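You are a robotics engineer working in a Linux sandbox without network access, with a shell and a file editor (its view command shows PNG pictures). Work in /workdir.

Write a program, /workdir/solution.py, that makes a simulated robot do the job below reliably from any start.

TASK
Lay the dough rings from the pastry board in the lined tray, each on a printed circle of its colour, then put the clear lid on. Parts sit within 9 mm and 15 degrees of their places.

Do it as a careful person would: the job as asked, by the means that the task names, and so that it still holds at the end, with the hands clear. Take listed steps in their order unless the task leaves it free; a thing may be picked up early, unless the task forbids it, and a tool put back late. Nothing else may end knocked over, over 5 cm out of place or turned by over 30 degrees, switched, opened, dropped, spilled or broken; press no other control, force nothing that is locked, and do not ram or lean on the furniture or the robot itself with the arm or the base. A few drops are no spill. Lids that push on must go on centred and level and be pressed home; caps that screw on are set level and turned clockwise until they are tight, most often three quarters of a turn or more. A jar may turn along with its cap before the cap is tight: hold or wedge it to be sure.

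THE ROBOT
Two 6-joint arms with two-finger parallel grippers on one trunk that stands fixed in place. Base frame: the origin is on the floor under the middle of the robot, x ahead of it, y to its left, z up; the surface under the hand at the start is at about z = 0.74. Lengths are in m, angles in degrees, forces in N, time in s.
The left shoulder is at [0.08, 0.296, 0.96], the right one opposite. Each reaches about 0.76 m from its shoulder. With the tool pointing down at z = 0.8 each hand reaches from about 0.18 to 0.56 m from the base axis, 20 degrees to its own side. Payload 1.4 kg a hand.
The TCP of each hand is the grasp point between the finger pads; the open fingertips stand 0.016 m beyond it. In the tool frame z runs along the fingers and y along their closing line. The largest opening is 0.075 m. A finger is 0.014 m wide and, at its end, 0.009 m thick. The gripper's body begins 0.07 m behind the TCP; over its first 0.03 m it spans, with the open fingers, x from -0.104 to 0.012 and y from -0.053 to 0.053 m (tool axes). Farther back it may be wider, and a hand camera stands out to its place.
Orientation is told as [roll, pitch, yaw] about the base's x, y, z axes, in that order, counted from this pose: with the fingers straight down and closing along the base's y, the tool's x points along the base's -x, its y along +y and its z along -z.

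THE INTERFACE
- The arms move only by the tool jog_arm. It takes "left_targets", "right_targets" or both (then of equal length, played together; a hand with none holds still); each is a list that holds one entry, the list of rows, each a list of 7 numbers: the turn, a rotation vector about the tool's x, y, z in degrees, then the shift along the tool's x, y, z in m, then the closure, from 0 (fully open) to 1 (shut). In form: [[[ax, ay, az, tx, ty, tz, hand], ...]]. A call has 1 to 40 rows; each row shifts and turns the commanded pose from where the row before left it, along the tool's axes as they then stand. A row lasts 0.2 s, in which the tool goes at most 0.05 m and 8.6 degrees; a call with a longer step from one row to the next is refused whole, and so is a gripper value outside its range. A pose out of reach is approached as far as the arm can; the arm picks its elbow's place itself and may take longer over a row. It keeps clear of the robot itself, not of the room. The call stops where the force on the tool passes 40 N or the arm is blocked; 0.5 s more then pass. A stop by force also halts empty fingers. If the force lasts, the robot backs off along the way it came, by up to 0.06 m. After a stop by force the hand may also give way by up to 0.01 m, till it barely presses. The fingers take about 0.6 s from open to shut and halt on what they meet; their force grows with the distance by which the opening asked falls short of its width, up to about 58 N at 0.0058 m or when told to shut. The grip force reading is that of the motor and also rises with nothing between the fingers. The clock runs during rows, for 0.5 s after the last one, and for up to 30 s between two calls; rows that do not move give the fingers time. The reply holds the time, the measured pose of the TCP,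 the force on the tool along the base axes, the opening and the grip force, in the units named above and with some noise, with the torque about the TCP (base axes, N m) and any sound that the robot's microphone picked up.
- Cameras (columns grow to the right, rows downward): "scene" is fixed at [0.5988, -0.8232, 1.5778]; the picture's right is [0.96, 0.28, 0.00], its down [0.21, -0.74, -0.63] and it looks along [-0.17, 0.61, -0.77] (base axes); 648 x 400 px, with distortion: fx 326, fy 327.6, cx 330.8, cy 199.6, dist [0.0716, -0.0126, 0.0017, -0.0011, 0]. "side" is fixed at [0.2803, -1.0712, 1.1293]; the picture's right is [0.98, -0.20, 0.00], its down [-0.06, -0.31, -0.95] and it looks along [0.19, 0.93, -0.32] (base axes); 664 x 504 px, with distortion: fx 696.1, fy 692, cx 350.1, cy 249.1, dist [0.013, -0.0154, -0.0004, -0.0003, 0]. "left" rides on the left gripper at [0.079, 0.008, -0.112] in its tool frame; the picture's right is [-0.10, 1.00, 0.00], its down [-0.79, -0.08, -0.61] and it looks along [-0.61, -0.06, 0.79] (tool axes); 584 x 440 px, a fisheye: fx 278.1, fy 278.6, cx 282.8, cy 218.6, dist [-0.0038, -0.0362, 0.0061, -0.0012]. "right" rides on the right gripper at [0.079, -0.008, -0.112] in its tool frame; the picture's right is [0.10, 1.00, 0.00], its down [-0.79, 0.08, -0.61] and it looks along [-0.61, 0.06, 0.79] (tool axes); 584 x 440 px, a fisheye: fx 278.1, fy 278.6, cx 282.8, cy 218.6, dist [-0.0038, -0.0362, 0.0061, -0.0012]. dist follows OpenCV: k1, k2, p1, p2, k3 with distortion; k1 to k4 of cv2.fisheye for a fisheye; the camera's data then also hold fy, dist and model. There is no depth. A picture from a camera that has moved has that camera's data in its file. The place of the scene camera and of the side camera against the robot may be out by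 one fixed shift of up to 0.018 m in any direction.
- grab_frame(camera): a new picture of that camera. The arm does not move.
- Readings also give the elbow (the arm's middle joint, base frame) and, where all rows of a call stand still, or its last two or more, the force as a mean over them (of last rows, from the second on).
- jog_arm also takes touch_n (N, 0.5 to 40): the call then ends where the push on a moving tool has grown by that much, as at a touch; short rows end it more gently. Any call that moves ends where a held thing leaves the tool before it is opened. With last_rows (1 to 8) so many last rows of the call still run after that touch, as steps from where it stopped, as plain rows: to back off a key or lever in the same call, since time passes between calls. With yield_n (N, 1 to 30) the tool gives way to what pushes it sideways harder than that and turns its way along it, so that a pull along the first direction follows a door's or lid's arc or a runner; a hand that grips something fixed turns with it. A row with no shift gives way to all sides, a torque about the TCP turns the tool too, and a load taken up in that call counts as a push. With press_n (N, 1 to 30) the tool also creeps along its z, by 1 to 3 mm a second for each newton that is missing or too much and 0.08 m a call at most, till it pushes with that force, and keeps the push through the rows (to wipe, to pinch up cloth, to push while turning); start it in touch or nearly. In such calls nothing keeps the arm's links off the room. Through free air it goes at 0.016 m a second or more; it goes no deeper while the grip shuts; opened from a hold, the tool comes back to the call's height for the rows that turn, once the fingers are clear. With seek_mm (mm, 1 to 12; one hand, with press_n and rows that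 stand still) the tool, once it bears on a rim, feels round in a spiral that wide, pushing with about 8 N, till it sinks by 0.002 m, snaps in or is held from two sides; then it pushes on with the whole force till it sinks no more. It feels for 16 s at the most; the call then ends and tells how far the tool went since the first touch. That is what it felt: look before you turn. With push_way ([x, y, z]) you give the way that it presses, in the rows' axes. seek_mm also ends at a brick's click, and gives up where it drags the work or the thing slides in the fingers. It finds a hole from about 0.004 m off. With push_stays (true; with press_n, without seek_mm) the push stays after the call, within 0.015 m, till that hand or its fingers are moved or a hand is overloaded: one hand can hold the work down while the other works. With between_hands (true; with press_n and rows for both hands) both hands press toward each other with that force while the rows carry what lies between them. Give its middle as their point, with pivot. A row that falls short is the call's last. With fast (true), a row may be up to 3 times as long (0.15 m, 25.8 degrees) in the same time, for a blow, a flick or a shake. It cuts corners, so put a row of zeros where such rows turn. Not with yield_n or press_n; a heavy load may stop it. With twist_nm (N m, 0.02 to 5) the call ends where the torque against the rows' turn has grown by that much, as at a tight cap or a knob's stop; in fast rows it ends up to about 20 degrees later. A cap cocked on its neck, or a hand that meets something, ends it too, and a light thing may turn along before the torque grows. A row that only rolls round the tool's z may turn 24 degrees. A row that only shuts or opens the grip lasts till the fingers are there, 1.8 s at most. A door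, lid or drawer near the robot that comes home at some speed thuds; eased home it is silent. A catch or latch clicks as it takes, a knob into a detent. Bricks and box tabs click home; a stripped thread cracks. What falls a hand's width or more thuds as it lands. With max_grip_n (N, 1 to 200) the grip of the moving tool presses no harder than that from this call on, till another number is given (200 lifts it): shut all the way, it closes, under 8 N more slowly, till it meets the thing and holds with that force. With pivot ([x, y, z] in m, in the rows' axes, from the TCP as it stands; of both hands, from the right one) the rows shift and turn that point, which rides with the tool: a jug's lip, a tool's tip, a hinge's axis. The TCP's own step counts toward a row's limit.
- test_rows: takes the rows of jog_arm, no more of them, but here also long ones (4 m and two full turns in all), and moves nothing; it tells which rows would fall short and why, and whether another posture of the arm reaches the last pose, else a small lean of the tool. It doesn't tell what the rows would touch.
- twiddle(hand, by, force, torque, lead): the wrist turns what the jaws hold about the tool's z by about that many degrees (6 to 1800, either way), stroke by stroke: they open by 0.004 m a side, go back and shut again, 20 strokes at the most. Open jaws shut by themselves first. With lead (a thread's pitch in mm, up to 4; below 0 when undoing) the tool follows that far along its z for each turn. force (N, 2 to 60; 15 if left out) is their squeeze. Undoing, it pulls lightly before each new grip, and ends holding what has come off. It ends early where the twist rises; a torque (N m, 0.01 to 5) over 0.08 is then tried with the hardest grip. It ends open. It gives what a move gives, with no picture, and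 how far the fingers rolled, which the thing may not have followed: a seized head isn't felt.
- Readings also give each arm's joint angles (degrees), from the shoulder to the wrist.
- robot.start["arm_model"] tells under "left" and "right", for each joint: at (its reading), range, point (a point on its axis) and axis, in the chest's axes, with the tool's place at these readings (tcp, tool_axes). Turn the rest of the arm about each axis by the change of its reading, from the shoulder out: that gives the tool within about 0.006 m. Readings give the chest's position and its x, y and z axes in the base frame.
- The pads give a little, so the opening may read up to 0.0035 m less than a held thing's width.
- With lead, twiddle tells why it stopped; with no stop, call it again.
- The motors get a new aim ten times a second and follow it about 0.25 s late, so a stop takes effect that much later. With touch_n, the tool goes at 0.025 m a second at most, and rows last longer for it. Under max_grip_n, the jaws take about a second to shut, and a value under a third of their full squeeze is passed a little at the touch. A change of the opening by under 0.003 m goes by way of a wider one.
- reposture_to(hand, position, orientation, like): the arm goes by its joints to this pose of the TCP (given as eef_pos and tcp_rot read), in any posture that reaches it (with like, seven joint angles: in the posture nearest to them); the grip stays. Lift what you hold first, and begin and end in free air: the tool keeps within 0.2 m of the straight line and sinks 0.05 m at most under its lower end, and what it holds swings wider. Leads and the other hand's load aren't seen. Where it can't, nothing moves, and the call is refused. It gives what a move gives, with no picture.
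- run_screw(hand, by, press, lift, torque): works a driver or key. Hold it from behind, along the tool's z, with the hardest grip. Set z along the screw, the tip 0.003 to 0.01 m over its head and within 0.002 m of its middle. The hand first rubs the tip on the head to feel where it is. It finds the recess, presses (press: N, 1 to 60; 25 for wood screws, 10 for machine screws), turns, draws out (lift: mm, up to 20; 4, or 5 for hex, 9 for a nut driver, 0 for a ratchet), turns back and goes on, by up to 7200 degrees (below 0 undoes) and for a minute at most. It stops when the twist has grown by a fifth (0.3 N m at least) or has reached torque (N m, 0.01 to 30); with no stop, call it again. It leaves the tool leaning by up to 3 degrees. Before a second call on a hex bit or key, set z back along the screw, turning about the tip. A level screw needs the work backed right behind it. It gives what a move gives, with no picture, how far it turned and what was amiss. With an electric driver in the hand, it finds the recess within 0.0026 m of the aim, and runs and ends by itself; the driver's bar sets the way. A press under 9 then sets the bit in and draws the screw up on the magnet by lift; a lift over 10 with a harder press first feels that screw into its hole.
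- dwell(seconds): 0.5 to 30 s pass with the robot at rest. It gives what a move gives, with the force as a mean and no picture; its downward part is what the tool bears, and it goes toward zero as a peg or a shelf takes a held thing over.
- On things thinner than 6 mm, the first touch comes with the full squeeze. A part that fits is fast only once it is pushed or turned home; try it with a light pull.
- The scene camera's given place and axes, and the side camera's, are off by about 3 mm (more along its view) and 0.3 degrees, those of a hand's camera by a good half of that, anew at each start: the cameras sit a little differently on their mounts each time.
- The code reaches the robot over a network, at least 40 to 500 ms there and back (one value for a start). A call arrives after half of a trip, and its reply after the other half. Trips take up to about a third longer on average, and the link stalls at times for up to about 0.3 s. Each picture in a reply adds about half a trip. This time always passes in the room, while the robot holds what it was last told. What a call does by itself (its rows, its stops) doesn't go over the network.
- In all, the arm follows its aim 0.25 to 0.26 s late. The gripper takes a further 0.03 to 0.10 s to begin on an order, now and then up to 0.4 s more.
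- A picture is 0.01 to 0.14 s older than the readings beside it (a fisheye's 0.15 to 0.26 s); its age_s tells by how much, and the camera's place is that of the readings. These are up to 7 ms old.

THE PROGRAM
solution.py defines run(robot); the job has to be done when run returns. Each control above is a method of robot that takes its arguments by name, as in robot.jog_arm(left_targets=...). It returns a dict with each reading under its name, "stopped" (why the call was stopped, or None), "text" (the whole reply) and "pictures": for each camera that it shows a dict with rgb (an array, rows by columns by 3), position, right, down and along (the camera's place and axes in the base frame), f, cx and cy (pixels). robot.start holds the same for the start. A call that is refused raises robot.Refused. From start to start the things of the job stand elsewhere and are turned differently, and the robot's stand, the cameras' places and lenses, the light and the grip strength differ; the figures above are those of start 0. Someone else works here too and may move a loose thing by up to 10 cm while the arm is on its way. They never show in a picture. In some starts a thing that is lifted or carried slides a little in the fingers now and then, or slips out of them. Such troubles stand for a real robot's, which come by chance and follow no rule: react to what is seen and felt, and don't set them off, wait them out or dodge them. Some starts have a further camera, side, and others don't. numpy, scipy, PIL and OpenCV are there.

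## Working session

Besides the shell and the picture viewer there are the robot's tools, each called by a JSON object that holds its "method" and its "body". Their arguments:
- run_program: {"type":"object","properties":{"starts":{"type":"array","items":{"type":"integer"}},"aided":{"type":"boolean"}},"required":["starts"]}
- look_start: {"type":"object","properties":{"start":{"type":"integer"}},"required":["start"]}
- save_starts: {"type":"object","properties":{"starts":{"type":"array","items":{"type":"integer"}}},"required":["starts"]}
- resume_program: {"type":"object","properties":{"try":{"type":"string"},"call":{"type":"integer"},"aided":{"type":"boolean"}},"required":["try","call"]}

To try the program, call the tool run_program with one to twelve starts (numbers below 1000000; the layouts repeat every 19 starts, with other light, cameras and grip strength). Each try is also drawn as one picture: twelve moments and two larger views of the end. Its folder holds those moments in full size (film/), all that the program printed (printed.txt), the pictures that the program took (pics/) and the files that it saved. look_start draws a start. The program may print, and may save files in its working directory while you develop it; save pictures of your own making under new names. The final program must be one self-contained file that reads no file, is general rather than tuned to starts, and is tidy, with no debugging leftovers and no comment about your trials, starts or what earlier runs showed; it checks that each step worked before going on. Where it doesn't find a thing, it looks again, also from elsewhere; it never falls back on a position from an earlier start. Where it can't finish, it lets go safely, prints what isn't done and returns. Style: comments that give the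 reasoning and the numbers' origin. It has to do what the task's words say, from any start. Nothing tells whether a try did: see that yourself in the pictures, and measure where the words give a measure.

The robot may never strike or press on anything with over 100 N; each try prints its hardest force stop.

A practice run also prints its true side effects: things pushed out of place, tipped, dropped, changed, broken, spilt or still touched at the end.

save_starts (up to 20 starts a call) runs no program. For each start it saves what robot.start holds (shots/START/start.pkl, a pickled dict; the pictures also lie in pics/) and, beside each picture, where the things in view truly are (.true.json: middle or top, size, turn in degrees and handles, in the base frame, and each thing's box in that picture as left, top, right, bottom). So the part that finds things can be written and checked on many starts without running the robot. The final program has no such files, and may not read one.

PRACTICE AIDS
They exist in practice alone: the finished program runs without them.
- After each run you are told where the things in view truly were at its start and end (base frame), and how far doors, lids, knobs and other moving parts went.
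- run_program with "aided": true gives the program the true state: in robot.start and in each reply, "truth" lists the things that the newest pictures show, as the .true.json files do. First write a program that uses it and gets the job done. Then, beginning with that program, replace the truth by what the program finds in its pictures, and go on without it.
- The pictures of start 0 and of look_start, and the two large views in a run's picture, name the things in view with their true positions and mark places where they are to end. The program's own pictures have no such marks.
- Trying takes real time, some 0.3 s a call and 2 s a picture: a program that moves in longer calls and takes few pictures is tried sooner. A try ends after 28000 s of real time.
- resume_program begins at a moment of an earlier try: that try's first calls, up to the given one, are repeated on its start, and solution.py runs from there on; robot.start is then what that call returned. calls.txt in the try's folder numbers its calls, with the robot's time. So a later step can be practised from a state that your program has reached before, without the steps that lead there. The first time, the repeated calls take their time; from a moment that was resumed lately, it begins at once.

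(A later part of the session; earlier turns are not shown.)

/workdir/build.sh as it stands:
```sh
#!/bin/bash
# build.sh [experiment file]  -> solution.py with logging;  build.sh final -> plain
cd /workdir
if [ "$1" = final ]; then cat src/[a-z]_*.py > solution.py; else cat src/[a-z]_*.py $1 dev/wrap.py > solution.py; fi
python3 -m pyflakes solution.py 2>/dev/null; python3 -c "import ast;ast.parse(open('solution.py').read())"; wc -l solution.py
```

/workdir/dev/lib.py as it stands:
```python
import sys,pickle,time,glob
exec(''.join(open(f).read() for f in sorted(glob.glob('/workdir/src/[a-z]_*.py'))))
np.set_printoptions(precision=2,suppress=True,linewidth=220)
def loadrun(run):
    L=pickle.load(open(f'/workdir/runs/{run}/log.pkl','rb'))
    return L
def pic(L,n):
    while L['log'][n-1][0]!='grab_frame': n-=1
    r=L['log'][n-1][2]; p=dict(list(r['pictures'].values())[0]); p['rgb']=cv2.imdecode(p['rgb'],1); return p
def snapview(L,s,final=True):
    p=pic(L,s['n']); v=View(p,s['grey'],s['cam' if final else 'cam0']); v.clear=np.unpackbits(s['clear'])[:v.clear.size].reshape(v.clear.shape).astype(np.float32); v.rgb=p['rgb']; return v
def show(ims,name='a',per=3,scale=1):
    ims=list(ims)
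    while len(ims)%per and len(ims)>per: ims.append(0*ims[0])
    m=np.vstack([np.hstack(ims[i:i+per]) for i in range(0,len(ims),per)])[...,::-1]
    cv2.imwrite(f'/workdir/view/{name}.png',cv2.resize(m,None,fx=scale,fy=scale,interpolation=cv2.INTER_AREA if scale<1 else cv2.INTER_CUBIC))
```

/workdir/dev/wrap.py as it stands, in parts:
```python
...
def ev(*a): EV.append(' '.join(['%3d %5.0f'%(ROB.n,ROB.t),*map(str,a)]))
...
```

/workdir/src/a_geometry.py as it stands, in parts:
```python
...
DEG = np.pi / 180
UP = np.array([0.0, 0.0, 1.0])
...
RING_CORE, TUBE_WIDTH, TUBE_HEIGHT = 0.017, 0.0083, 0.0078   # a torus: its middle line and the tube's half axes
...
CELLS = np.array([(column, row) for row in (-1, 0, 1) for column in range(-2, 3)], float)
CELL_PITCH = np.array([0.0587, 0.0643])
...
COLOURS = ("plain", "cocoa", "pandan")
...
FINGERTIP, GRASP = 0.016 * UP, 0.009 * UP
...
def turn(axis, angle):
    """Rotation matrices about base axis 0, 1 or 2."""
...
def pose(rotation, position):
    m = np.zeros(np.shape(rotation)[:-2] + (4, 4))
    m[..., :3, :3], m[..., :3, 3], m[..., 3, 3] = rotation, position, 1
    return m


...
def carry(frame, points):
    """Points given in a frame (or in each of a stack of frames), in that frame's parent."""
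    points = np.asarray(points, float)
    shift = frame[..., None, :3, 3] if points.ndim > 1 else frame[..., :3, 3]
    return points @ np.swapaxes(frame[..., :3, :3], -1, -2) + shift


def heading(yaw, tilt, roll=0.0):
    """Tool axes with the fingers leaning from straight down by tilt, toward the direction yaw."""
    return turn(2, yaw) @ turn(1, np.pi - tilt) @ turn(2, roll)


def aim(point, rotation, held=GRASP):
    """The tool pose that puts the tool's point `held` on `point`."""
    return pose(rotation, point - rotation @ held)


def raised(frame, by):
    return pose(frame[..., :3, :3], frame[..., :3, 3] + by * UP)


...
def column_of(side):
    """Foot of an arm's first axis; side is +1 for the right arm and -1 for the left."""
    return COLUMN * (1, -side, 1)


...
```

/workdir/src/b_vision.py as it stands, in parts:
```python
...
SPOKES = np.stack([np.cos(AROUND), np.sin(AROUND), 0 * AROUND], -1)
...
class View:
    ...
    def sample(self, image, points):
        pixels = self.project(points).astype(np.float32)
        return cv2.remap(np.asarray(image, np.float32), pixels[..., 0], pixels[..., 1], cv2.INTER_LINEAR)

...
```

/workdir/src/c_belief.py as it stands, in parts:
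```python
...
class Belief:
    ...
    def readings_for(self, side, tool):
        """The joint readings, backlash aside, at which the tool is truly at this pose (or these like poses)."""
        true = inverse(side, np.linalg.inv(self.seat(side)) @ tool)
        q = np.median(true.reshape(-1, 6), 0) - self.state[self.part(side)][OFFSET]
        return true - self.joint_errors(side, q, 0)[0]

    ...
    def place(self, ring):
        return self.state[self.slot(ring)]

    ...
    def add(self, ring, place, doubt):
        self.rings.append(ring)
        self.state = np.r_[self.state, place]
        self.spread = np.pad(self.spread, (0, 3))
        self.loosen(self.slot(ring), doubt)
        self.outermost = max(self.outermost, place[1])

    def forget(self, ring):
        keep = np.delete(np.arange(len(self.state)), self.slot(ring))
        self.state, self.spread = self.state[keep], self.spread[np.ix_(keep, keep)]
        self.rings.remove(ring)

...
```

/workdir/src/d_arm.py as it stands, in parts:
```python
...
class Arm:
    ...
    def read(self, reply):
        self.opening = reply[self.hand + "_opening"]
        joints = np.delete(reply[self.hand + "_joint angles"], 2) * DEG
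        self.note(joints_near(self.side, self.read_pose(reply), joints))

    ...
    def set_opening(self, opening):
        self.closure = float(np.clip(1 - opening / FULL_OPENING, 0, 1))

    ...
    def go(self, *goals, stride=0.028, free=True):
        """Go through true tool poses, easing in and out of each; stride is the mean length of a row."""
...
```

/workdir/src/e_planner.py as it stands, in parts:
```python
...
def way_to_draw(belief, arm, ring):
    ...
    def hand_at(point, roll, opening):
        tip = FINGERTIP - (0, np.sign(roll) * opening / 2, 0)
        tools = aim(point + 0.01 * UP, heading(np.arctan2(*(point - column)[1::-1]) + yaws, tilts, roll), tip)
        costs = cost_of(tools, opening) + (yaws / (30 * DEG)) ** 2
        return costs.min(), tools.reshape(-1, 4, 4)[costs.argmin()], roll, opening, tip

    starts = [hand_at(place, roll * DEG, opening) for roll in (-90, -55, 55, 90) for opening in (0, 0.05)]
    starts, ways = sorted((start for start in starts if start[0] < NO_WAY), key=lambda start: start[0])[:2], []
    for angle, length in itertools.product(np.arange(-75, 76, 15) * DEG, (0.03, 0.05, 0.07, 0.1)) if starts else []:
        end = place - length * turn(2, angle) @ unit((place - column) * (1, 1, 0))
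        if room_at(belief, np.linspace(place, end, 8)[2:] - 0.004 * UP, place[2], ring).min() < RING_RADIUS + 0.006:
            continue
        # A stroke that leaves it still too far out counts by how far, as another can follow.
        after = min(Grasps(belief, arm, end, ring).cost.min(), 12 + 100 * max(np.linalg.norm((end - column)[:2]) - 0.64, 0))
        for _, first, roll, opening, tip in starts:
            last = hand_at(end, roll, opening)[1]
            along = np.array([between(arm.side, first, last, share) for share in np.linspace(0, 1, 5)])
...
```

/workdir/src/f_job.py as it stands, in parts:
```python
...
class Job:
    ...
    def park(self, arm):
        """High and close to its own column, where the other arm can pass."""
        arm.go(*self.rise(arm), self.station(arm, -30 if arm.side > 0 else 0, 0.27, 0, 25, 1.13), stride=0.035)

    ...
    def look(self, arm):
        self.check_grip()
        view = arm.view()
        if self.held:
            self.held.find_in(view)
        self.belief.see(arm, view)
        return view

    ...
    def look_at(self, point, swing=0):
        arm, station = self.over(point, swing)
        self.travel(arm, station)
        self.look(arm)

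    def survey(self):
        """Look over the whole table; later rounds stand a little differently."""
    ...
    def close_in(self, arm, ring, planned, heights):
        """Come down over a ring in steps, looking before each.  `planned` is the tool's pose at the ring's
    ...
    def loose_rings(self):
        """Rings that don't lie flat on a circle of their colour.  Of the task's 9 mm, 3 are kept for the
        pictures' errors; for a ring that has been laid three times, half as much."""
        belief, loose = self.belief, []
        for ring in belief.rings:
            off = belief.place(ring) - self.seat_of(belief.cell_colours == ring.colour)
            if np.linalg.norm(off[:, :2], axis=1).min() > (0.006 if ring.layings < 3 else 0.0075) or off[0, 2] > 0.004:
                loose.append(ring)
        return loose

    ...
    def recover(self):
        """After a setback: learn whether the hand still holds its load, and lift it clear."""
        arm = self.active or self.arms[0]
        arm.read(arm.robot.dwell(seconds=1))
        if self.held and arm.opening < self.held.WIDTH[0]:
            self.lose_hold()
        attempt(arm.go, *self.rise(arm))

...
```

```bash
cd /workdir; grep -E "DRAW|drawn|SETB" runs/012_start69/events.txt runs/012_start61/events.txt runs/012_start68/events.txt runs/012_start60/events.txt runs/012_start66/events.txt| cut -c1-170; sed -i 's/(0.03, 0.05, 0.07, 0.1)) if starts/(0.03, 0.05, 0.07, 0.1, 0.13, 0.17)) if starts/' src/e_planner.py; cd dev; (OMP_NUM_THREADS=1 python3 paper.py 12 7 4 > /tmp/p1.txt &  OMP_NUM_THREADS=1 python3 paper.py 12 12 > /tmp/p2.txt; wait); cat /tmp/p1.txt /tmp/p2.txt
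```

```text
runs/012_start69/events.txt: 61   115 DRAW left [739.6 229.3 747.7] to [689.8 234.4 757.7] [ -5.9 136.  -90. ] [ -5.9 140.  -90. ] [ 0.1 72.7 53.2 10.5 86.7 86.8]
runs/012_start69/events.txt: 71   140   drawn [696.  234.  747.7]
runs/012_start69/events.txt:396   744 DRAW left [776.9  86.6 747. ] to [681.  115.1 757. ] [-16.6 114.   90. ] [-16.6 140.   90. ] [ 19.5  91.3  33.9 -10.8  93.4 -88.3]
runs/012_start69/events.txt:406   770   drawn [690.3 113.4 747. ]
runs/012_start69/events.txt:406   770 DRAW left [690.3 113.4 747. ] to [676.  139.7 757. ] [-16.5 140.  -90. ] [-14.6 140.  -90. ] [10.5 68.9 58.4 13.2 86.4 86.2]
runs/012_start69/events.txt:407   774 SETBACK the left arm stopped: row 22 steps farther than a row can; nothing moved
runs/012_start69/events.txt:409   776 DRAW left [690.3 113.4 747. ] to [676.  139.7 757. ] [-16.5 140.  -90. ] [-14.6 140.  -90. ] [10.5 68.9 58.4 13.2 86.4 86.2]
runs/012_start69/events.txt:412   781 SETBACK the left arm stopped: row 22 steps farther than a row can; nothing moved
runs/012_start69/events.txt:414   784 DRAW left [690.3 113.4 747. ] to [676.  139.7 757. ] [-16.5 140.  -90. ] [-14.6 140.  -90. ] [10.5 68.9 58.4 13.2 86.4 86.2]
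runs/012_start69/events.txt:417   789 SETBACK the left arm stopped: row 22 steps farther than a row can; nothing moved
runs/012_start69/events.txt:419   791 DRAW left [690.3 113.4 747. ] to [676.  139.7 757. ] [-16.5 140.  -90. ] [-14.6 140.  -90. ] [10.5 68.9 58.4 13.2 86.4 86.2]
runs/012_start69/events.txt:422   796 SETBACK the left arm stopped: row 22 steps farther than a row can; nothing moved
runs/012_start69/events.txt:424   799 DRAW left [690.3 113.4 747. ] to [676.  139.7 757. ] [-16.5 140.  -90. ] [-14.6 140.  -90. ] [10.5 68.9 58.4 13.2 86.4 86.2]
runs/012_start69/events.txt:427   804 SETBACK the left arm stopped: row 22 steps farther than a row can; nothing moved
runs/012_start69/events.txt:429   806 DRAW right [719.3 -27.2 746.8] to [689.5 -31.1 756.8] [ 22.5 126.  -90. ] [ 23.1 136.  -90. ] [ 29.1  78.6  48.7  -5.1  96.  -85. ]
runs/012_start69/events.txt:439   832   drawn [699.2 -32.8 746.9]
runs/012_start69/events.txt:439   832 DRAW left [690.1 113.4 747. ] to [675.8 139.8 757. ] [-16.5 140.  -90. ] [-14.6 140.  -90. ] [10.5 68.9 58.4 13.2 86.4 86.2]
runs/012_start69/events.txt:451   859   drawn [682.6 133.1 747.1]
runs/012_start69/events.txt:483   922 DRAW right [699.5 -32.3 746.8] to [671.8 -43.9 756.8] [ 22.7 134.  -90. ] [ 22.7 140.  -90. ] [ 29.3  75.6  48.3   6.3  95.4 -84.6]
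runs/012_start69/events.txt:492   939   drawn [682.5 -41.8 746.8]
runs/012_start69/events.txt:492   939 DRAW left [682.5 -41.8 746.8] to [680.3  58.1 756.8] [-28.8 128.  -90. ] [-21.3 140.  -90. ] [22.9 79.1 46.4  2.8 85.7 87.1]
runs/012_start69/events.txt:502   965   drawn [683.9  48.1 746.8]
runs/012_start69/events.txt:502   965 DRAW left [683.9  48.1 746.8] to [674.1 117.4 756.8] [-22. 138. -90.] [-16.6 140.  -90. ] [16.  72.4 52.7 13.4 86.2 86.4]
runs/012_start69/events.txt:511   978   drawn [678.6 107.2 746.8]
runs/012_start61/events.txt: 97   181 SETBACK a ring is not where it was
runs/012_start61/events.txt:326   609 DRAW left [751.   30.7 746.9] to [657.8  67.  756.9] [-21.3 116.  -90. ] [-21.3 140.  -90. ] [17.1 89.  36.7 -9.9 87.4 88.5]
runs/012_start61/events.txt:335   628   drawn [661.3  63.4 746.9]
runs/012_start68/events.txt:227   421 SETBACK a ring is not where it was
runs/012_start68/events.txt:296   550 DRAW left [768.4 103.  748.9] to [672.  129.8 758.9] [-15.5 122.  -90. ] [-15.5 140.  -90. ] [11.6 81.5 45.4 -9.8 86.4 87.8]
runs/012_start68/events.txt:305   571   drawn [677.  124.8 748.9]
runs/012_start68/events.txt:322   601 DRAW left [751.5 293.  747. ] to [701.5 293.5 757. ] [ -0.6 136.  -90. ] [ -0.6 140.  -90. ] [-3.5 73.4 51.2  6.8 86.7 86.5]
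runs/012_start68/events.txt:331   621   drawn [708.7 291.8 747. ]
runs/012_start60/events.txt:290   650 DRAW left [736.8  99.3 747.3] to [640.9 127.8 757.3] [-16.5 128.  -90. ] [-16.5 140.  -90. ] [ 9.4 77.2 50.3  0.8 84.3 86.8]
runs/012_start60/events.txt:299   674   drawn [649.6 123.8 747.4]
runs/012_start60/events.txt:316   712 DRAW left [653.2  -7.6 747.4] to [626.6   6.2 757.4] [-27.4 140.  -90. ] [-27.4 140.  -90. ] [20.2 72.  52.  16.6 84.8 86. ]
runs/012_start60/events.txt:325   733   drawn [630.7   3.5 747.4]
runs/012_start60/events.txt:371   842 SETBACK the jaws closed to 0.000 m, not on a ring
runs/012_start60/events.txt:376   852 SETBACK the right arm stopped: stopped in row 3 (right hand): the force on the tool passed its limit at 40 N (the readings are from 
runs/012_start60/events.txt:392   882 SETBACK the jaws closed to 0.000 m, not on a ring
runs/012_start60/events.txt:406   911 SETBACK the right arm stopped: stopped in row 6 (right hand): the held thing left the tool; the commanded pose is now the measured o
runs/012_start66/events.txt:272   494 DRAW left [746.3 145.5 746.9] to [648.7 167.4 756.9] [-12.7 130.  -90. ] [-12.7 140.  -90. ] [ 6.5 75.5 52.2  5.8 85.4 86.2]
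runs/012_start66/events.txt:282   518   drawn lost
runs/012_start66/events.txt:288   530 DRAW left [697.7  -8.9 747.1] to [641.6  73.9 757.1] [-25.8 126.  -90. ] [-21.2 140.  -90. ] [19.7 75.8 55.1 -1.4 85.2 86.8]
runs/012_start66/events.txt:297   550   drawn [648.   67.9 747.1]
runs/012_start66/events.txt:381   700 DRAW left [704.2 -11.9 747.3] to [641.2  18.6 757.3] [-25.8 128.  -90. ] [-25.8 140.  -90. ] [19.8 78.9 46.9  5.7 85.4 86.6]
runs/012_start66/events.txt:391   724   drawn [645.8  13.6 747.3]
7 LLLLLLRLLLRLLRLLLDL left [] board [0.44 0.09]
      Dr [747. -68.]->[630. -10.] 14.5 [  4. 114. -55.] [ 27. 138. -55.] op 0.05 q3 36 5s
4 LLLLLLLRLLLRLRLLLDRL left [] board [0.43 0.1 ]
      Dl [756.  35.]->[635.  81.] 3.9 [-31. 110.  90.] [-21. 140.  90.] op 0.05 q3 46 7s
12 LLDRLDRLDLLLRLLLRLRLLRLDRL left [] board [0.51 0.09]
      Dl [731. 246.]->[701. 248.] 2.1 [ -5. 138. -90.] [ -5. 140. -90.] op 0 q3 55 7s
      Dl [779. 102.]->[709. 173.] 7.8 [ -0. 110. -90.] [-11. 136. -90.] op 0.05 q3 46 6s
      Dl [709. 173.]->[696. 146.] 7.9 [-11. 140. -90.] [-14. 140. -90.] op 0 q3 58 3s
      r [459.   7.] 1.9(38, 46) q3 113 -> 14 [ 714. -146.] 12.1(19, 46) 0.012
      Dl [724. -11.]->[709. 158.] 11.0 [-35. 116.  90.] [-12. 136.  90.] op 0.05 q3 48 4s
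```

```bash
cd /workdir; grep -n -E "DRAW|drawn|SETB|PICK|SURV|[+-][012]\[" runs/012_start66/events.txt | cut -c1-230 | sed -n 1,70p
```

```text
1:  0     0 SURVEY
2:  5     6   see r (0, 14) 6 - [-0. -0. -0.] +0[313.  80. 748.] +0[323. 182. 748.] +1[420. 205. 748.] +1[423. 274. 748.] +2[318. -20. 748.] +2[321. 311. 748.]
3:  7    10   see r (20, 24) 9 T [ 4.7 -1.3  3.9] +0[500. 165. 748.] +0[422.  16. 748.] +1[424.  90. 748.]
4:  9    14   see r (11, 16) 14 T [ -2.5 -10.4   2.5] +0[606.  -5. 748.] +1[586.  97. 748.] +1[612. 258. 748.] +2[689.  -8. 748.] +2[735. 146. 748.]
7: 18    34   see l (9, 10) 15 T [  7.7 -15.1   2.4] +2[496. 212. 757.]
15: 28    50 PICK right cocoa [416.  69. 757.] cost 0.1 yaw/tilt 46 18 open 70
31: 44    83 PICK right plain [414.  -3. 760.] cost 4.5 yaw/tilt 40 24 open 73
47: 61   112 PICK right pandan [318. -19. 756.] cost 4.4 yaw/tilt 47 24 open 66
63: 76   139 PICK right cocoa [421. 214. 757.] cost 2.9 yaw/tilt 73 40 open 64
79: 92   168 PICK right plain [315.  81. 759.] cost 4.0 yaw/tilt 86 34 open 73
95:108   196 PICK left plain [493. 138. 759.] cost 2.8 yaw/tilt -20 34 open 63
111:126   230 PICK left pandan [497. 213. 756.] cost 0.0 yaw/tilt -11 12 open 73
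127:141   257 PICK right pandan [370.  12. 757.] cost 2.8 yaw/tilt 45 18 open 73
143:157   290 PICK right cocoa [588.  86. 757.] cost 5.5 yaw/tilt 36 43 open 73
159:172   317 PICK left plain [323. 188. 759.] cost 3.3 yaw/tilt -29 34 open 73
175:189   351 PICK left cocoa [436. 310. 747.] cost 3.4 yaw/tilt 1 34 open 68
191:207   385 PICK left plain [ 477. -141.  756.] cost 4.3 yaw/tilt -47 34 open 59
207:223   408 PICK left cocoa [622. 255. 752.] cost 2.8 yaw/tilt -5 30 open 73
223:240   441 PICK left plain [ 418. -140.  756.] cost 4.2 yaw/tilt -45 34 open 59
239:256   463 PICK right plain [ 476. -143.  756.] cost 4.7 yaw/tilt 39 18 open 57
255:272   494 DRAW left [746.3 145.5 746.9] to [648.7 167.4 756.9] [-12.7 130.  -90. ] [-12.7 140.  -90. ] [ 6.5 75.5 52.2  5.8 85.4 86.2]
259:282   518   see l (0, 0) 14 T [0. 0. 0.] -2[649. 167. 747.]
260:282   518   drawn lost
265:288   530 DRAW left [697.7  -8.9 747.1] to [641.6  73.9 757.1] [-25.8 126.  -90. ] [-21.2 140.  -90. ] [19.7 75.8 55.1 -1.4 85.2 86.8]
269:297   550   see l (2, 3) 15 T [-0.4  0.2  0.2] +2[704. -12. 748.] ~2[ 6.4 -6.   0. ]
270:297   550   drawn [648.   67.9 747.1]
272:297   550 PICK left pandan [648.  68. 747.] cost 2.5 yaw/tilt -22 40 open 66
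288:312   576 PICK right pandan [438.  81. 756.] cost 3.1 yaw/tilt 45 34 open 73
304:329   609 PICK right plain [604. -13. 760.] cost 5.1 yaw/tilt 28 34 open 71
320:345   636 PICK left plain [ 479. -140.  756.] cost 5.6 yaw/tilt -46 34 open 57
336:365   671 PICK right plain [ 537. -143.  756.] cost 3.8 yaw/tilt 48 30 open 59
352:381   700 DRAW left [704.2 -11.9 747.3] to [641.2  18.6 757.3] [-25.8 128.  -90. ] [-25.8 140.  -90. ] [19.8 78.9 46.9  5.7 85.4 86.6]
357:391   724   drawn [645.8  13.6 747.3]
359:391   724 PICK left pandan [646.  14. 747.] cost 3.5 yaw/tilt -26 43 open 65
375:408   753 PICK right pandan [368.  11. 756.] cost 1.8 yaw/tilt 45 18 open 73
391:424   784 PICK left pandan [328. 353. 746.] cost 9.3 yaw/tilt -31 -24 open 63
407:442   818 PICK right pandan [ 473. -276.  752.] cost 11.5 yaw/tilt 57 18 open 57
423:458   848 PICK right pandan [372.  79. 757.] cost 5.0 yaw/tilt 57 24 open 73
```

```bash
cd /workdir; grep -c "brightest" runs/012_start66/solution.py; sed -n '31,46p;79,110p;159,240p' runs/012_start66/events.txt | grep -v -E "inhand|plan" | cut -c1-200; cd dev; cat t5.py; OMP_NUM_THREADS=1 python3 t5.py 012_start66 276 278 282 290 292 297
```

```text
2
 44    83 PICK right plain [414.  -3. 760.] cost 4.5 yaw/tilt 40 24 open 73
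 46    88   see r (11, 12) 15 T [-0.2 -0.3 -0.4]
 48    90   see r (5, 5) 15 T [-0.5 -0.4  0.6]
 49    92   trim [-1.3 -0.6  0.2] -> [-1.3 -0.6  0.2] 0
 51    97   grip 0.0503 7.8 at [413.1  -5.4 758.9]
 51    97   held [-1.9  0.   8.4] 24
 51    97 LAY [ 590. -145.  752.] 0.006 cost 4.3 yaw/tilt 40 24 open 57
 53   101   see r (5, 5) 14 T [1.3 0.7 0.7]
 55   103   see r (4, 4) 14 T [-0.  -1.3 -1.2]
 58   108   trim [-3.3 -2.5 -4.7] -> [ 0.1 -1.5  1.2] 2
 59   110   grip 0.0566 0.2 at [ 590.4 -145.3  764.1]
 61   112   see r (6, 6) 15 T [-0.7 -0.9  0.2] ~1[-1.9 -2.5  0. ]
 61   112   laid off [3.3 4.6 0.3]
 92   168 PICK right plain [315.  81. 759.] cost 4.0 yaw/tilt 86 34 open 73
 94   175   see r (3, 3) 15 T [ 0.4  0.  -0.2]
 96   177   see r (1, 1) 15 T [-0.   0.2  0.7]
 97   179   trim [-0.5 -1.3  0.8] -> [-0.5 -1.3  0.8] 0
 99   183   grip 0.0507 7.0 at [314.9  78.9 758.4]
 99   183   held [-1.9  0.   9.5] 34
 99   183 LAY [ 534. -145.  752.] 0.006 cost 2.7 yaw/tilt 48 34 open 58
101   187   see r (6, 6) 14 T [-0.9 -0.6 -1. ]
103   190   see r (6, 6) 14 T [ 0.4 -0.4  0.1]
105   193   trim [ 0.1 -1.7  0.2] -> [ 0.5 -1.3  0.7] 1
106   194   grip 0.0575 0.0 at [ 533.3 -146.6  758. ]
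108   196   see r (7, 7) 15 T [-0.6  0.4 -0.2]
108   196   laid off [ 4.4 -1.1  0.1]
108   196 PICK left plain [493. 138. 759.] cost 2.8 yaw/tilt -20 34 open 63
111   207   see l (4, 4) 15 T [-0.2  0.9  1.1]
113   209   see l (2, 2) 15 T [ 0.1 -0.4  0.2]
114   211   trim [-1.  -0.2 -0.3] -> [-1.  -0.2 -0.3] 0
116   215   grip 0.05 7.7 at [491.7 138.  756.1]
116   215   held [-2.5  0.   7.8] 34
116   215 LAY [ 475. -144.  752.] 0.003 cost 2.2 yaw/tilt -53 34 open 58
118   219   see l (11, 11) 14 T [0.8 0.5 1. ] ~0[-1.2 -1.7  2.8]
120   222   see l (1, 1) 14 T [-1.   0.2 -0.7]
123   226   trim [-2.2  0.9  0.3] -> [-0.8  0.   1. ] 2
124   227   grip 0.0581 0.2 at [ 474.  -141.6  753.8]
126   230   see l (16, 16) 15 T [0.2 1.4 0.1] ~0[ 2.3  2.5 -0.3] ~0[ 2.  -2.8  0.9]
126   230   laid off [ 1.4 -7.8  0.9]
172   317 PICK left plain [323. 188. 759.] cost 3.3 yaw/tilt -29 34 open 73
175   328   see l (2, 2) 15 T [-0.5  0.1  0.2]
177   330   see l (2, 2) 15 T [-0.1 -0.   0.8]
178   332   trim [-0.2  0.6  1.4] -> [-0.2  0.6  1.4] 0
180   337   grip 0.0506 7.6 at [323.6 189.  757.9]
180   337   held [-1.  -0.   8.7] 34
180   337 LAY [ 420. -139.  752.] 0.006 cost 2.6 yaw/tilt -51 34 open 58
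182   342   see l (8, 9) 14 T [0.3 0.1 0.2]
184   344   see l (1, 1) 14 T [ 0.2 -0.2  0.2]
186   347   trim [-0.8  1.9 -1.2] -> [ 0.   0.1 -0.4] 1
187   349   grip 0.0571 0.0 at [ 419.6 -139.6  758. ]
189   351   see l (12, 12) 15 T [ 0.2  0.2 -0. ] ~0[ 3.   2.2 -0.4] ~0[ 0.9 -3.9  1. ]
189   351   laid off [ 0.5 -8.2  1. ]
189   351 PICK left cocoa [436. 310. 747.] cost 3.4 yaw/tilt 1 34 open 68
191   358   see l (1, 1) 15 T [0.6 0.2 0.6]
193   361   see l (1, 1) 15 T [0.1 0.  0.1]
194   363   trim [-0.9  0.5  0.2] -> [-0.9  0.5  0.2] 0
196   367   grip 0.0505 7.1 at [434.9 309.7 745.7]
196   367   held [-1.3 -0.   8.8] 34
196   367 LAY [ 417. -201.  752.] 0.006 cost 2.6 yaw/tilt -49 34 open 61
198   373   see l (11, 11) 14 T [ 0.4 -0.3 -0.3]
200   375   see l (6, 6) 14 T [ 0.1 -0.6  0.4]
204   381   trim [-2.4  3.6 -5.3] -> [ 0.5 -1.1  0.6] 3
205   383   grip 0.0614 0.1 at [ 417.2 -201.9  758.8]
207   385   see l (13, 13) 15 T [-0. -0. -0.]
207   385   laid off [-1.6 -3.8 -0.1]
207   385 PICK left plain [ 477. -141.  756.] cost 4.3 yaw/tilt -47 34 open 59
209   390   see l (14, 14) 15 T [-0.2 -0.9  0.2]
211   392   see l (8, 8) 15 T [-0.4  0.8  0.7]
212   394   trim [ 0.6 -0.1  0.2] -> [ 0.6 -0.1  0.2] 0
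214   397   grip 0.0498 6.0 at [ 474.1 -141.8  751.7]
214   397   held [-3.2 -0.   5.7] 34
214   397 LAY [ 476. -141.  752.] 0.006 cost 2.3 yaw/tilt -47 34 open 58
216   399   see l (12, 12) 14 T [-0.5 -0.6  0.1]
218   402   see l (2, 2) 14 T [ 0.1 -0.1  0.1]
220   405   trim [-2.8 -0.  -0.9] -> [-0.4 -1.2  0.6] 1
221   406   grip 0.058 0.1 at [ 476.5 -141.8  754.2]
223   408   see l (16, 16) 15 T [0.3 0.9 0.6] ~0[ 0.9 -4.4  1.1]
223   408   laid off [ 1.7 -8.3  1.1]
223   408 PICK left cocoa [622. 255. 752.] cost 2.8 yaw/tilt -5 30 open 73
225   416   see l (3, 3) 15 T [ 0.3 -0.2  0.2]
227   418   see l (1, 1) 15 T [-0.3 -0.1 -0.4]
228   420   trim [ 0.1 -0.5  0.5] -> [ 0.1 -0.5  0.5] 0
230   424   grip 0.0497 7.2 at [623.5 254.5 748.8]
230   424   held [-0.6  0.   5.3] 30
230   424 LAY [ 357. -201.  752.] 0.003 cost 2.6 yaw/tilt -29 30 open 62
232   430   see l (7, 7) 14 T [-0.1 -0.8 -0.6] ~0[-1.5  2.6  2.7]
234   433   see l (3, 4) 14 T [ 0.1 -0.  -0.3]
237   437   trim [-1.4  1.8 -0.1] -> [0.1 0.7 0.5] 2
238   439   grip 0.062 0.0 at [ 357.2 -202.7  751.6]
240   441   see l (11, 11) 15 T [-0.   0.7 -0.3] ~1[-1.4 -3.4  0.2]
240   441   laid off [-3.4 -6.5  0.2]
240   441 PICK left plain [ 418. -140.  756.] cost 4.2 yaw/tilt -45 34 open 59
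242   445   see l (11, 11) 15 T [ 0.2  0.4 -0.4]
244   447   see l (5, 5) 15 T [ 0.3 -0.3  0.7]
245   449   trim [ 0.1  0.1 -0.1] -> [ 0.1  0.1 -0.1] 0
247   452   grip 0.0507 10.7 at [ 418.1 -140.8  754.5]
247   452   held [-0.2 -0.   7.1] 34
247   452 LAY [ 419. -138.  752.] 0.003 cost 2.6 yaw/tilt -51 34 open 58
249   454   see l (8, 8) 14 T [-0.2 -0.3  0.2]
251   456   see l (2, 2) 14 T [-0.1  0.1 -0.1]
253   460   trim [-1.7 -0.9 -0.7] -> [-0.7 -1.1  0.1] 1
254   461   grip 0.0576 0.0 at [ 424.2 -137.5  761.4]
256   463   see l (13, 13) 15 T [0.3 0.8 0.6] ~0[ 4.  -2.2  1.1]
256   463   laid off [ 6.4 -4.9  1.1]
256   463 PICK right plain [ 476. -143.  756.] cost 4.7 yaw/tilt 39 18 open 57
259   475   see r (10, 11) 15 T [-0.1 -0.4 -0. ] ~2[-4.8  3.6 -0.4] ~0[-1.   2.3  2.2]
from lib import *
L=loadrun(sys.argv[1]); S=L['snap']; ims=[]
for n in map(int,sys.argv[2:]):
    s=min(S,key=lambda s:abs(s['n']-n))
    p=pic(L,s['n']); v=View(p,s['grey'],s['cam']); v.clear=np.unpackbits(s['clear'])[:v.clear.size].reshape(v.clear.shape).astype(np.float32)
    rings=v.rings([]); circles=v.circles(rings); im=p['rgb'].copy(); im[v.clear<.5]=im[v.clear<.5]//2+(40,0,40)
    for fs,col in ((rings,(255,0,0)),(circles,(0,0,255))):
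        for f in fs: cv2.putText(im,str(f[0]),tuple(map(int,v.project(f[1])+(-4,4))),0,.45,col,2)
    cv2.putText(im,str(s['n']),(5,20),0,.7,(255,255,0),2); ims.append(im)
show(ims,per=3)
```

View /workdir/view/a.png

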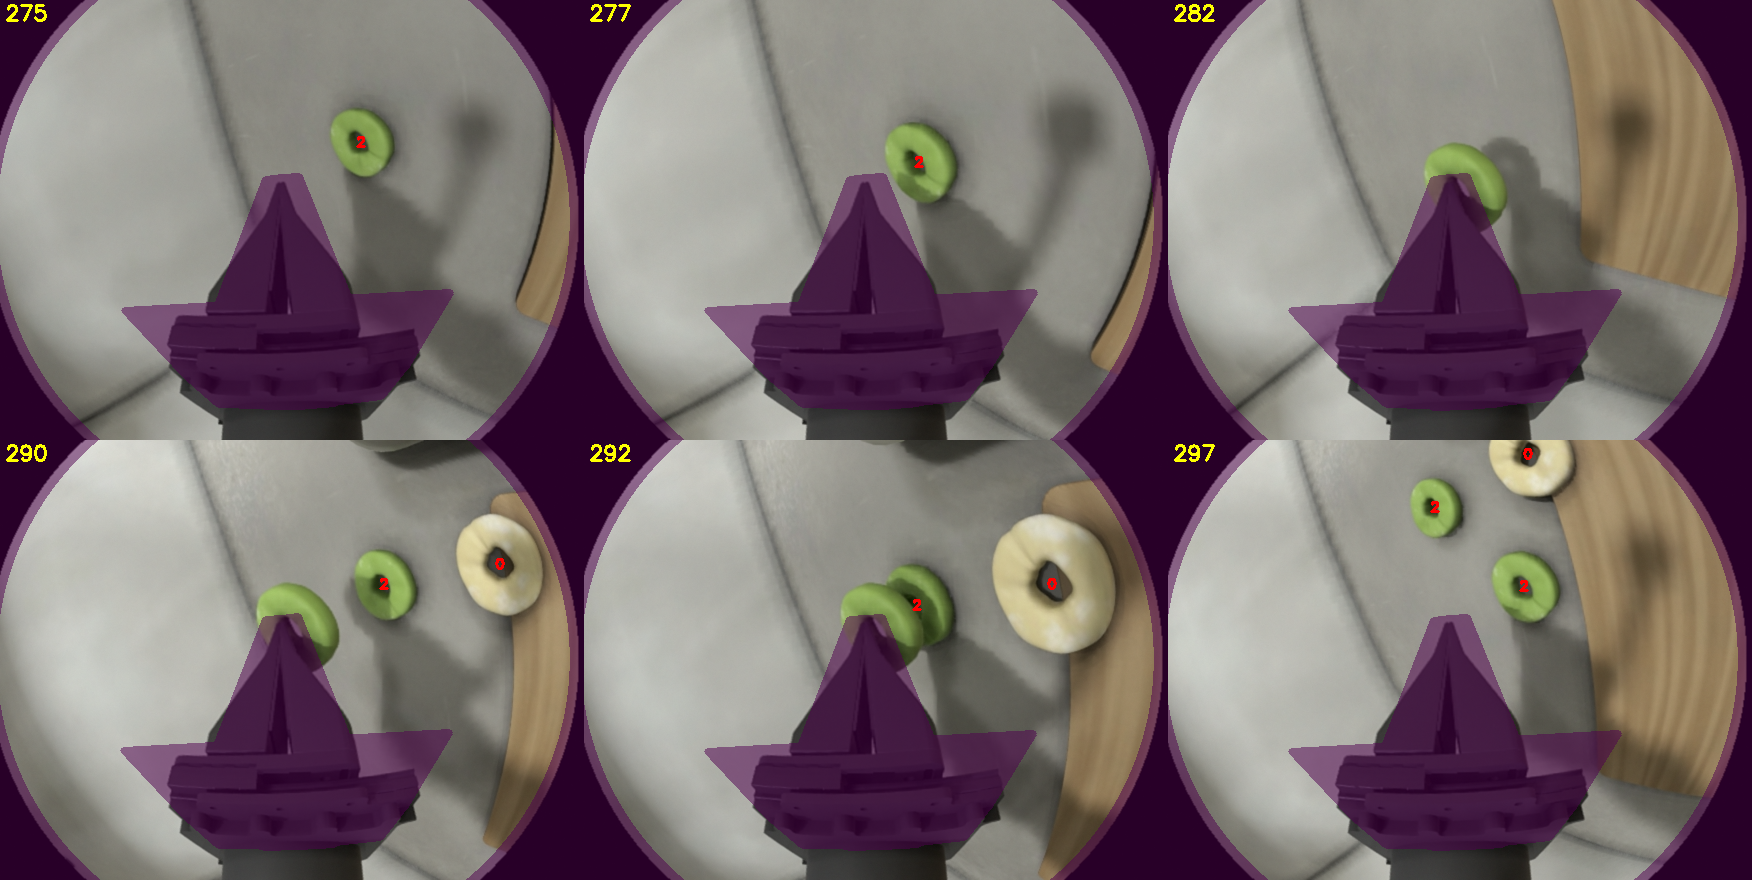

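```bash
cd /workdir/dev; cat > an7.py <<'E'
from lib import *
import re
rows=[]
for run in sorted(glob.glob('/workdir/runs/%s_*'%sys.argv[1])):
    L=loadrun(run.split('/')[-1]); E=open(run+'/events.txt').read().split('\n'); S={s['n']:s for s in L['snap']}
    for i,l in enumerate(E):
        if ' PICK ' in l: col=l.split()[4]; hand=l.split()[3]
        if ' LAY ' in l: m=re.search(r'LAY \[(.*?)\] (\S+) cost (\S+) yaw/tilt (\S+) (\S+)',l); tgt=np.array(m[1].split(),float)/1000; fall=float(m[2]); yaw=float(m[4]); tilt=float(m[5])
        if 'laid off [' in l and tgt[2]<.7535 and tgt[2]>.75:
            n=int(l.split()[0]); off=np.array(re.search(r'\[(.*?)\]',l)[1].split(),float)
            T=L['log'][n-1][2].get('truth') or []
            t=[t for t in T if 'tray' in t['name']]
            if not t: continue
            t=t[0]; C=carry(pose(turn(2,(t['yaw']+90)*DEG),(*t['centre'][:2],.752)),np.c_[CELLS*CELL_PITCH,np.zeros(15)])
            bc=S[n]['cells']; k=np.linalg.norm(bc-tgt,axis=1).argmin()
            if np.linalg.norm(bc[k,:2]-tgt[:2])>.01: continue
            g=[np.array(g['centre']) for g in T if g['name'].startswith(col) and np.linalg.norm(np.array(g['centre'])-C[k])<.025]
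            if not g: continue
            d=(g[0]-C[k])*1000; Rz=turn(2,yaw*DEG)
            rows.append((int(run.split('start')[1]),COLOURS.index(col),hand=='left',k,tilt,fall*1000,*(d@Rz),*(off@Rz),n))
A=np.array(rows,float); np.save('/tmp/an7.npy',A)
print(len(A))
for c in range(3):
  for lo,hi in ((-40,20),(21,35),(36,50)):
    s=(A[:,1]==c)&(A[:,4]>=lo)&(A[:,4]<=hi)
    if s.any(): print(COLOURS[c],lo,hi,s.sum(),'true',A[s,6:9].mean(0),A[s,6:9].std(0),'seen',A[s,9:12].mean(0),A[s,9:12].std(0))
for st in np.unique(A[:,0]):
    s=A[:,0]==st; print(st,s.sum(),'true',A[s,6:9].mean(0),A[s,6:9].std(0),'seen',A[s,9:12].mean(0),A[s,9:12].std(0))
print(A[np.linalg.norm(A[:,6:8],axis=1)>5.5].round(1))
E
OMP_NUM_THREADS=1 python3 an7.py 012
```

```text
142
plain -40 20 9 true [ 1.37 -1.4   0.  ] [0.89 1.57 0.  ] seen [ 4.78 -2.24  0.38] [1.49 2.43 0.17]
plain 21 35 41 true [ 0.98 -0.02  0.  ] [1.57 1.68 0.  ] seen [ 5.41 -1.55  0.59] [1.98 3.2  0.33]
plain 36 50 14 true [ 0.5 -1.3  0. ] [1.77 2.28 0.  ] seen [ 5.8  -2.41  0.8 ] [1.71 2.88 0.45]
cocoa -40 20 15 true [ 0.44 -0.52  0.  ] [1.38 0.83 0.  ] seen [-1.12 -0.92  0.  ] [4.56 1.51 0.15]
cocoa 21 35 16 true [-0.27 -0.29  0.  ] [0.87 1.11 0.  ] seen [-0.9  -1.03 -0.07] [3.8  2.94 0.19]
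cocoa 36 50 8 true [-0.1  -0.22  0.  ] [1.5  1.32 0.  ] seen [-0.75 -1.14 -0.11] [3.89 3.27 0.2 ]
pandan -40 20 11 true [-0.25  0.93  0.  ] [1.39 1.01 0.  ] seen [-4.26 -0.09 -0.27] [3.28 0.64 0.18]
pandan 21 35 19 true [-0.57  0.29  0.  ] [1.49 1.09 0.  ] seen [-4.66 -0.92 -0.33] [2.55 1.29 0.17]
pandan 36 50 9 true [-0.26  0.2   0.  ] [1.66 1.22 0.  ] seen [-2.8  -0.77 -0.22] [4.57 1.44 0.42]
60.0 16 true [0.25 0.31 0.  ] [1.77 1.24 0.  ] seen [ 0.59 -0.62  0.18] [5.17 2.33 0.45]
61.0 18 true [ 0.48 -0.06  0.  ] [1.37 1.87 0.  ] seen [ 1.68 -1.49  0.23] [4.48 2.37 0.45]
64.0 18 true [0.26 0.05 0.  ] [1.33 1.11 0.  ] seen [ 0.02 -1.08  0.11] [5.65 2.16 0.55]
66.0 21 true [ 0.51 -0.27  0.  ] [2.1  1.64 0.  ] seen [ 2.25 -1.85  0.23] [5.6  2.76 0.56]
67.0 20 true [ 0.29 -0.67  0.  ] [1.24 1.39 0.  ] seen [ 0.49 -1.94  0.13] [5.03 2.63 0.37]
68.0 20 true [ 0.17 -0.    0.  ] [1.66 1.13 0.  ] seen [ 2.54 -1.32  0.26] [4.35 2.44 0.54]
69.0 19 true [ 0.47 -0.74  0.  ] [1.43 2.28 0.  ] seen [ 0.97 -0.98  0.19] [5.05 2.92 0.55]
74.0 10 true [-0.13  0.02  0.  ] [1.33 0.93 0.  ] seen [-1.81 -0.33  0.01] [4.18 2.61 0.22]
[[ 66.    0.    1.   12.   34.    6.    5.9  -1.5   0.   11.7  -4.7   1.  365. ]
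 [ 69.    0.    0.   14.   46.    9.    1.3  -6.8   0.    4.2  -7.7   0.8 120. ]
 [ 69.    0.    0.   14.   46.   12.    3.3  -6.1   0.    8.3  -6.9   1.3 381. ]]
```

```bash
cd /workdir; sed -i 's/or off\[0, 2\] > 0.004:/or off[0, 2] > 0.007:/' src/f_job.py; cat > dev/e4.py <<'E'

def run(robot):
    job=Job(robot); job.survey(); B=job.belief; arm=job.arms[1]; col=column_of(-1)
    ring=min((r for r in B.rings if B.place(r)[2]<.752),key=lambda r:np.linalg.norm(B.place(r)[:2]-(.69,.22))); home=B.place(ring); colour=ring.colour
    def true_z(tip):
        T=[np.array(g['centre']) for g in ROB.truth if g['name'].startswith(COLOURS[colour])]; at=carry(arm.tool,tip)
        return min(T,key=lambda p:np.linalg.norm((p-at)[:2]))[2] if T else 0
    out=[]
    for k in range(12):
        try:
            ring=min((r for r in B.rings if r.colour==colour),key=lambda r:np.linalg.norm(B.place(r)-home)); p=B.place(ring)
            if np.linalg.norm(p-home)>.08: job.look_at(home); continue
            opening=(0,.05)[k%2]; roll=(-90,-90,-55,-55)[k%4]*DEG; tip=FINGERTIP-(0,np.sign(roll)*opening/2,0); az=np.arctan2(*(p-col)[1::-1])
            t0=next(t for t in np.arange(44,70,2)*DEG if B.readings_for(-1,aim(p+.01*UP,heading(az,t,roll),tip))[2]>45*DEG)
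            first=aim(p+.01*UP,heading(az,t0,roll),tip); end=home*(1,1,0)+p[2]*UP+(0,.015*(-1)**k,0); last=aim(end+.01*UP,heading(az,t0-4*DEG,roll),tip)
            arm.set_opening(opening); goal=job.close_in(arm,ring,first,(.03,.01))
            arm.go(raised(goal,-.03),stride=.01,free=False); arm.go(raised(last,-.04),stride=.008,free=False)
            zlow=carry(arm.tool,tip)[2]-p[2]
            B.forget(ring); B.add(ring,end,(.012,.012,.001))
            res=f'{k}:op{opening} r{roll/DEG:.0f} t{t0/DEG:.0f} z{zlow*1000:.0f}'
            for way in ('roll','flat','steep','roll','flat',None)[(k//4)%3:]:
                arm.go(raised(last,.045),stride=.015); v=job.look(arm); z=true_z(tip)
                top=(carry(arm.tool,tip)-.008*UP+RING_CORE*SPOKES)[None]; d=v.sample(v.dough[colour],top).mean()
                res+=f' [{z*1000:.0f} {d:.2f}]'
                if z<.762 or not way: break
                res+=' '+way
                R={'roll':heading(az,t0,roll-np.sign(roll)*35*DEG if abs(roll)>1.2 else roll+np.sign(roll)*35*DEG),'flat':heading(az,min(t0+22*DEG,72*DEG),roll),'steep':heading(az,t0-20*DEG,roll)}[way]
                arm.go(raised(last,-.005),stride=.012,free=False); turned=aim(end+.01*UP,R,tip); arm.go(raised(turned,-.005),stride=.008,free=False); last=turned
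            out.append(res); ev(res)
            if not any(r.colour==colour and np.linalg.norm(B.place(r)-home)<.08 for r in B.rings): job.look_at(home)
        except Setback as e: out.append(str(e)[:50]); job.recover(); job.look_at(home)
    print('\n'.join(out)); job.park(arm); ROB.truth=None
E
./build.sh dev/e4.py
```

```text
1858 solution.py
```

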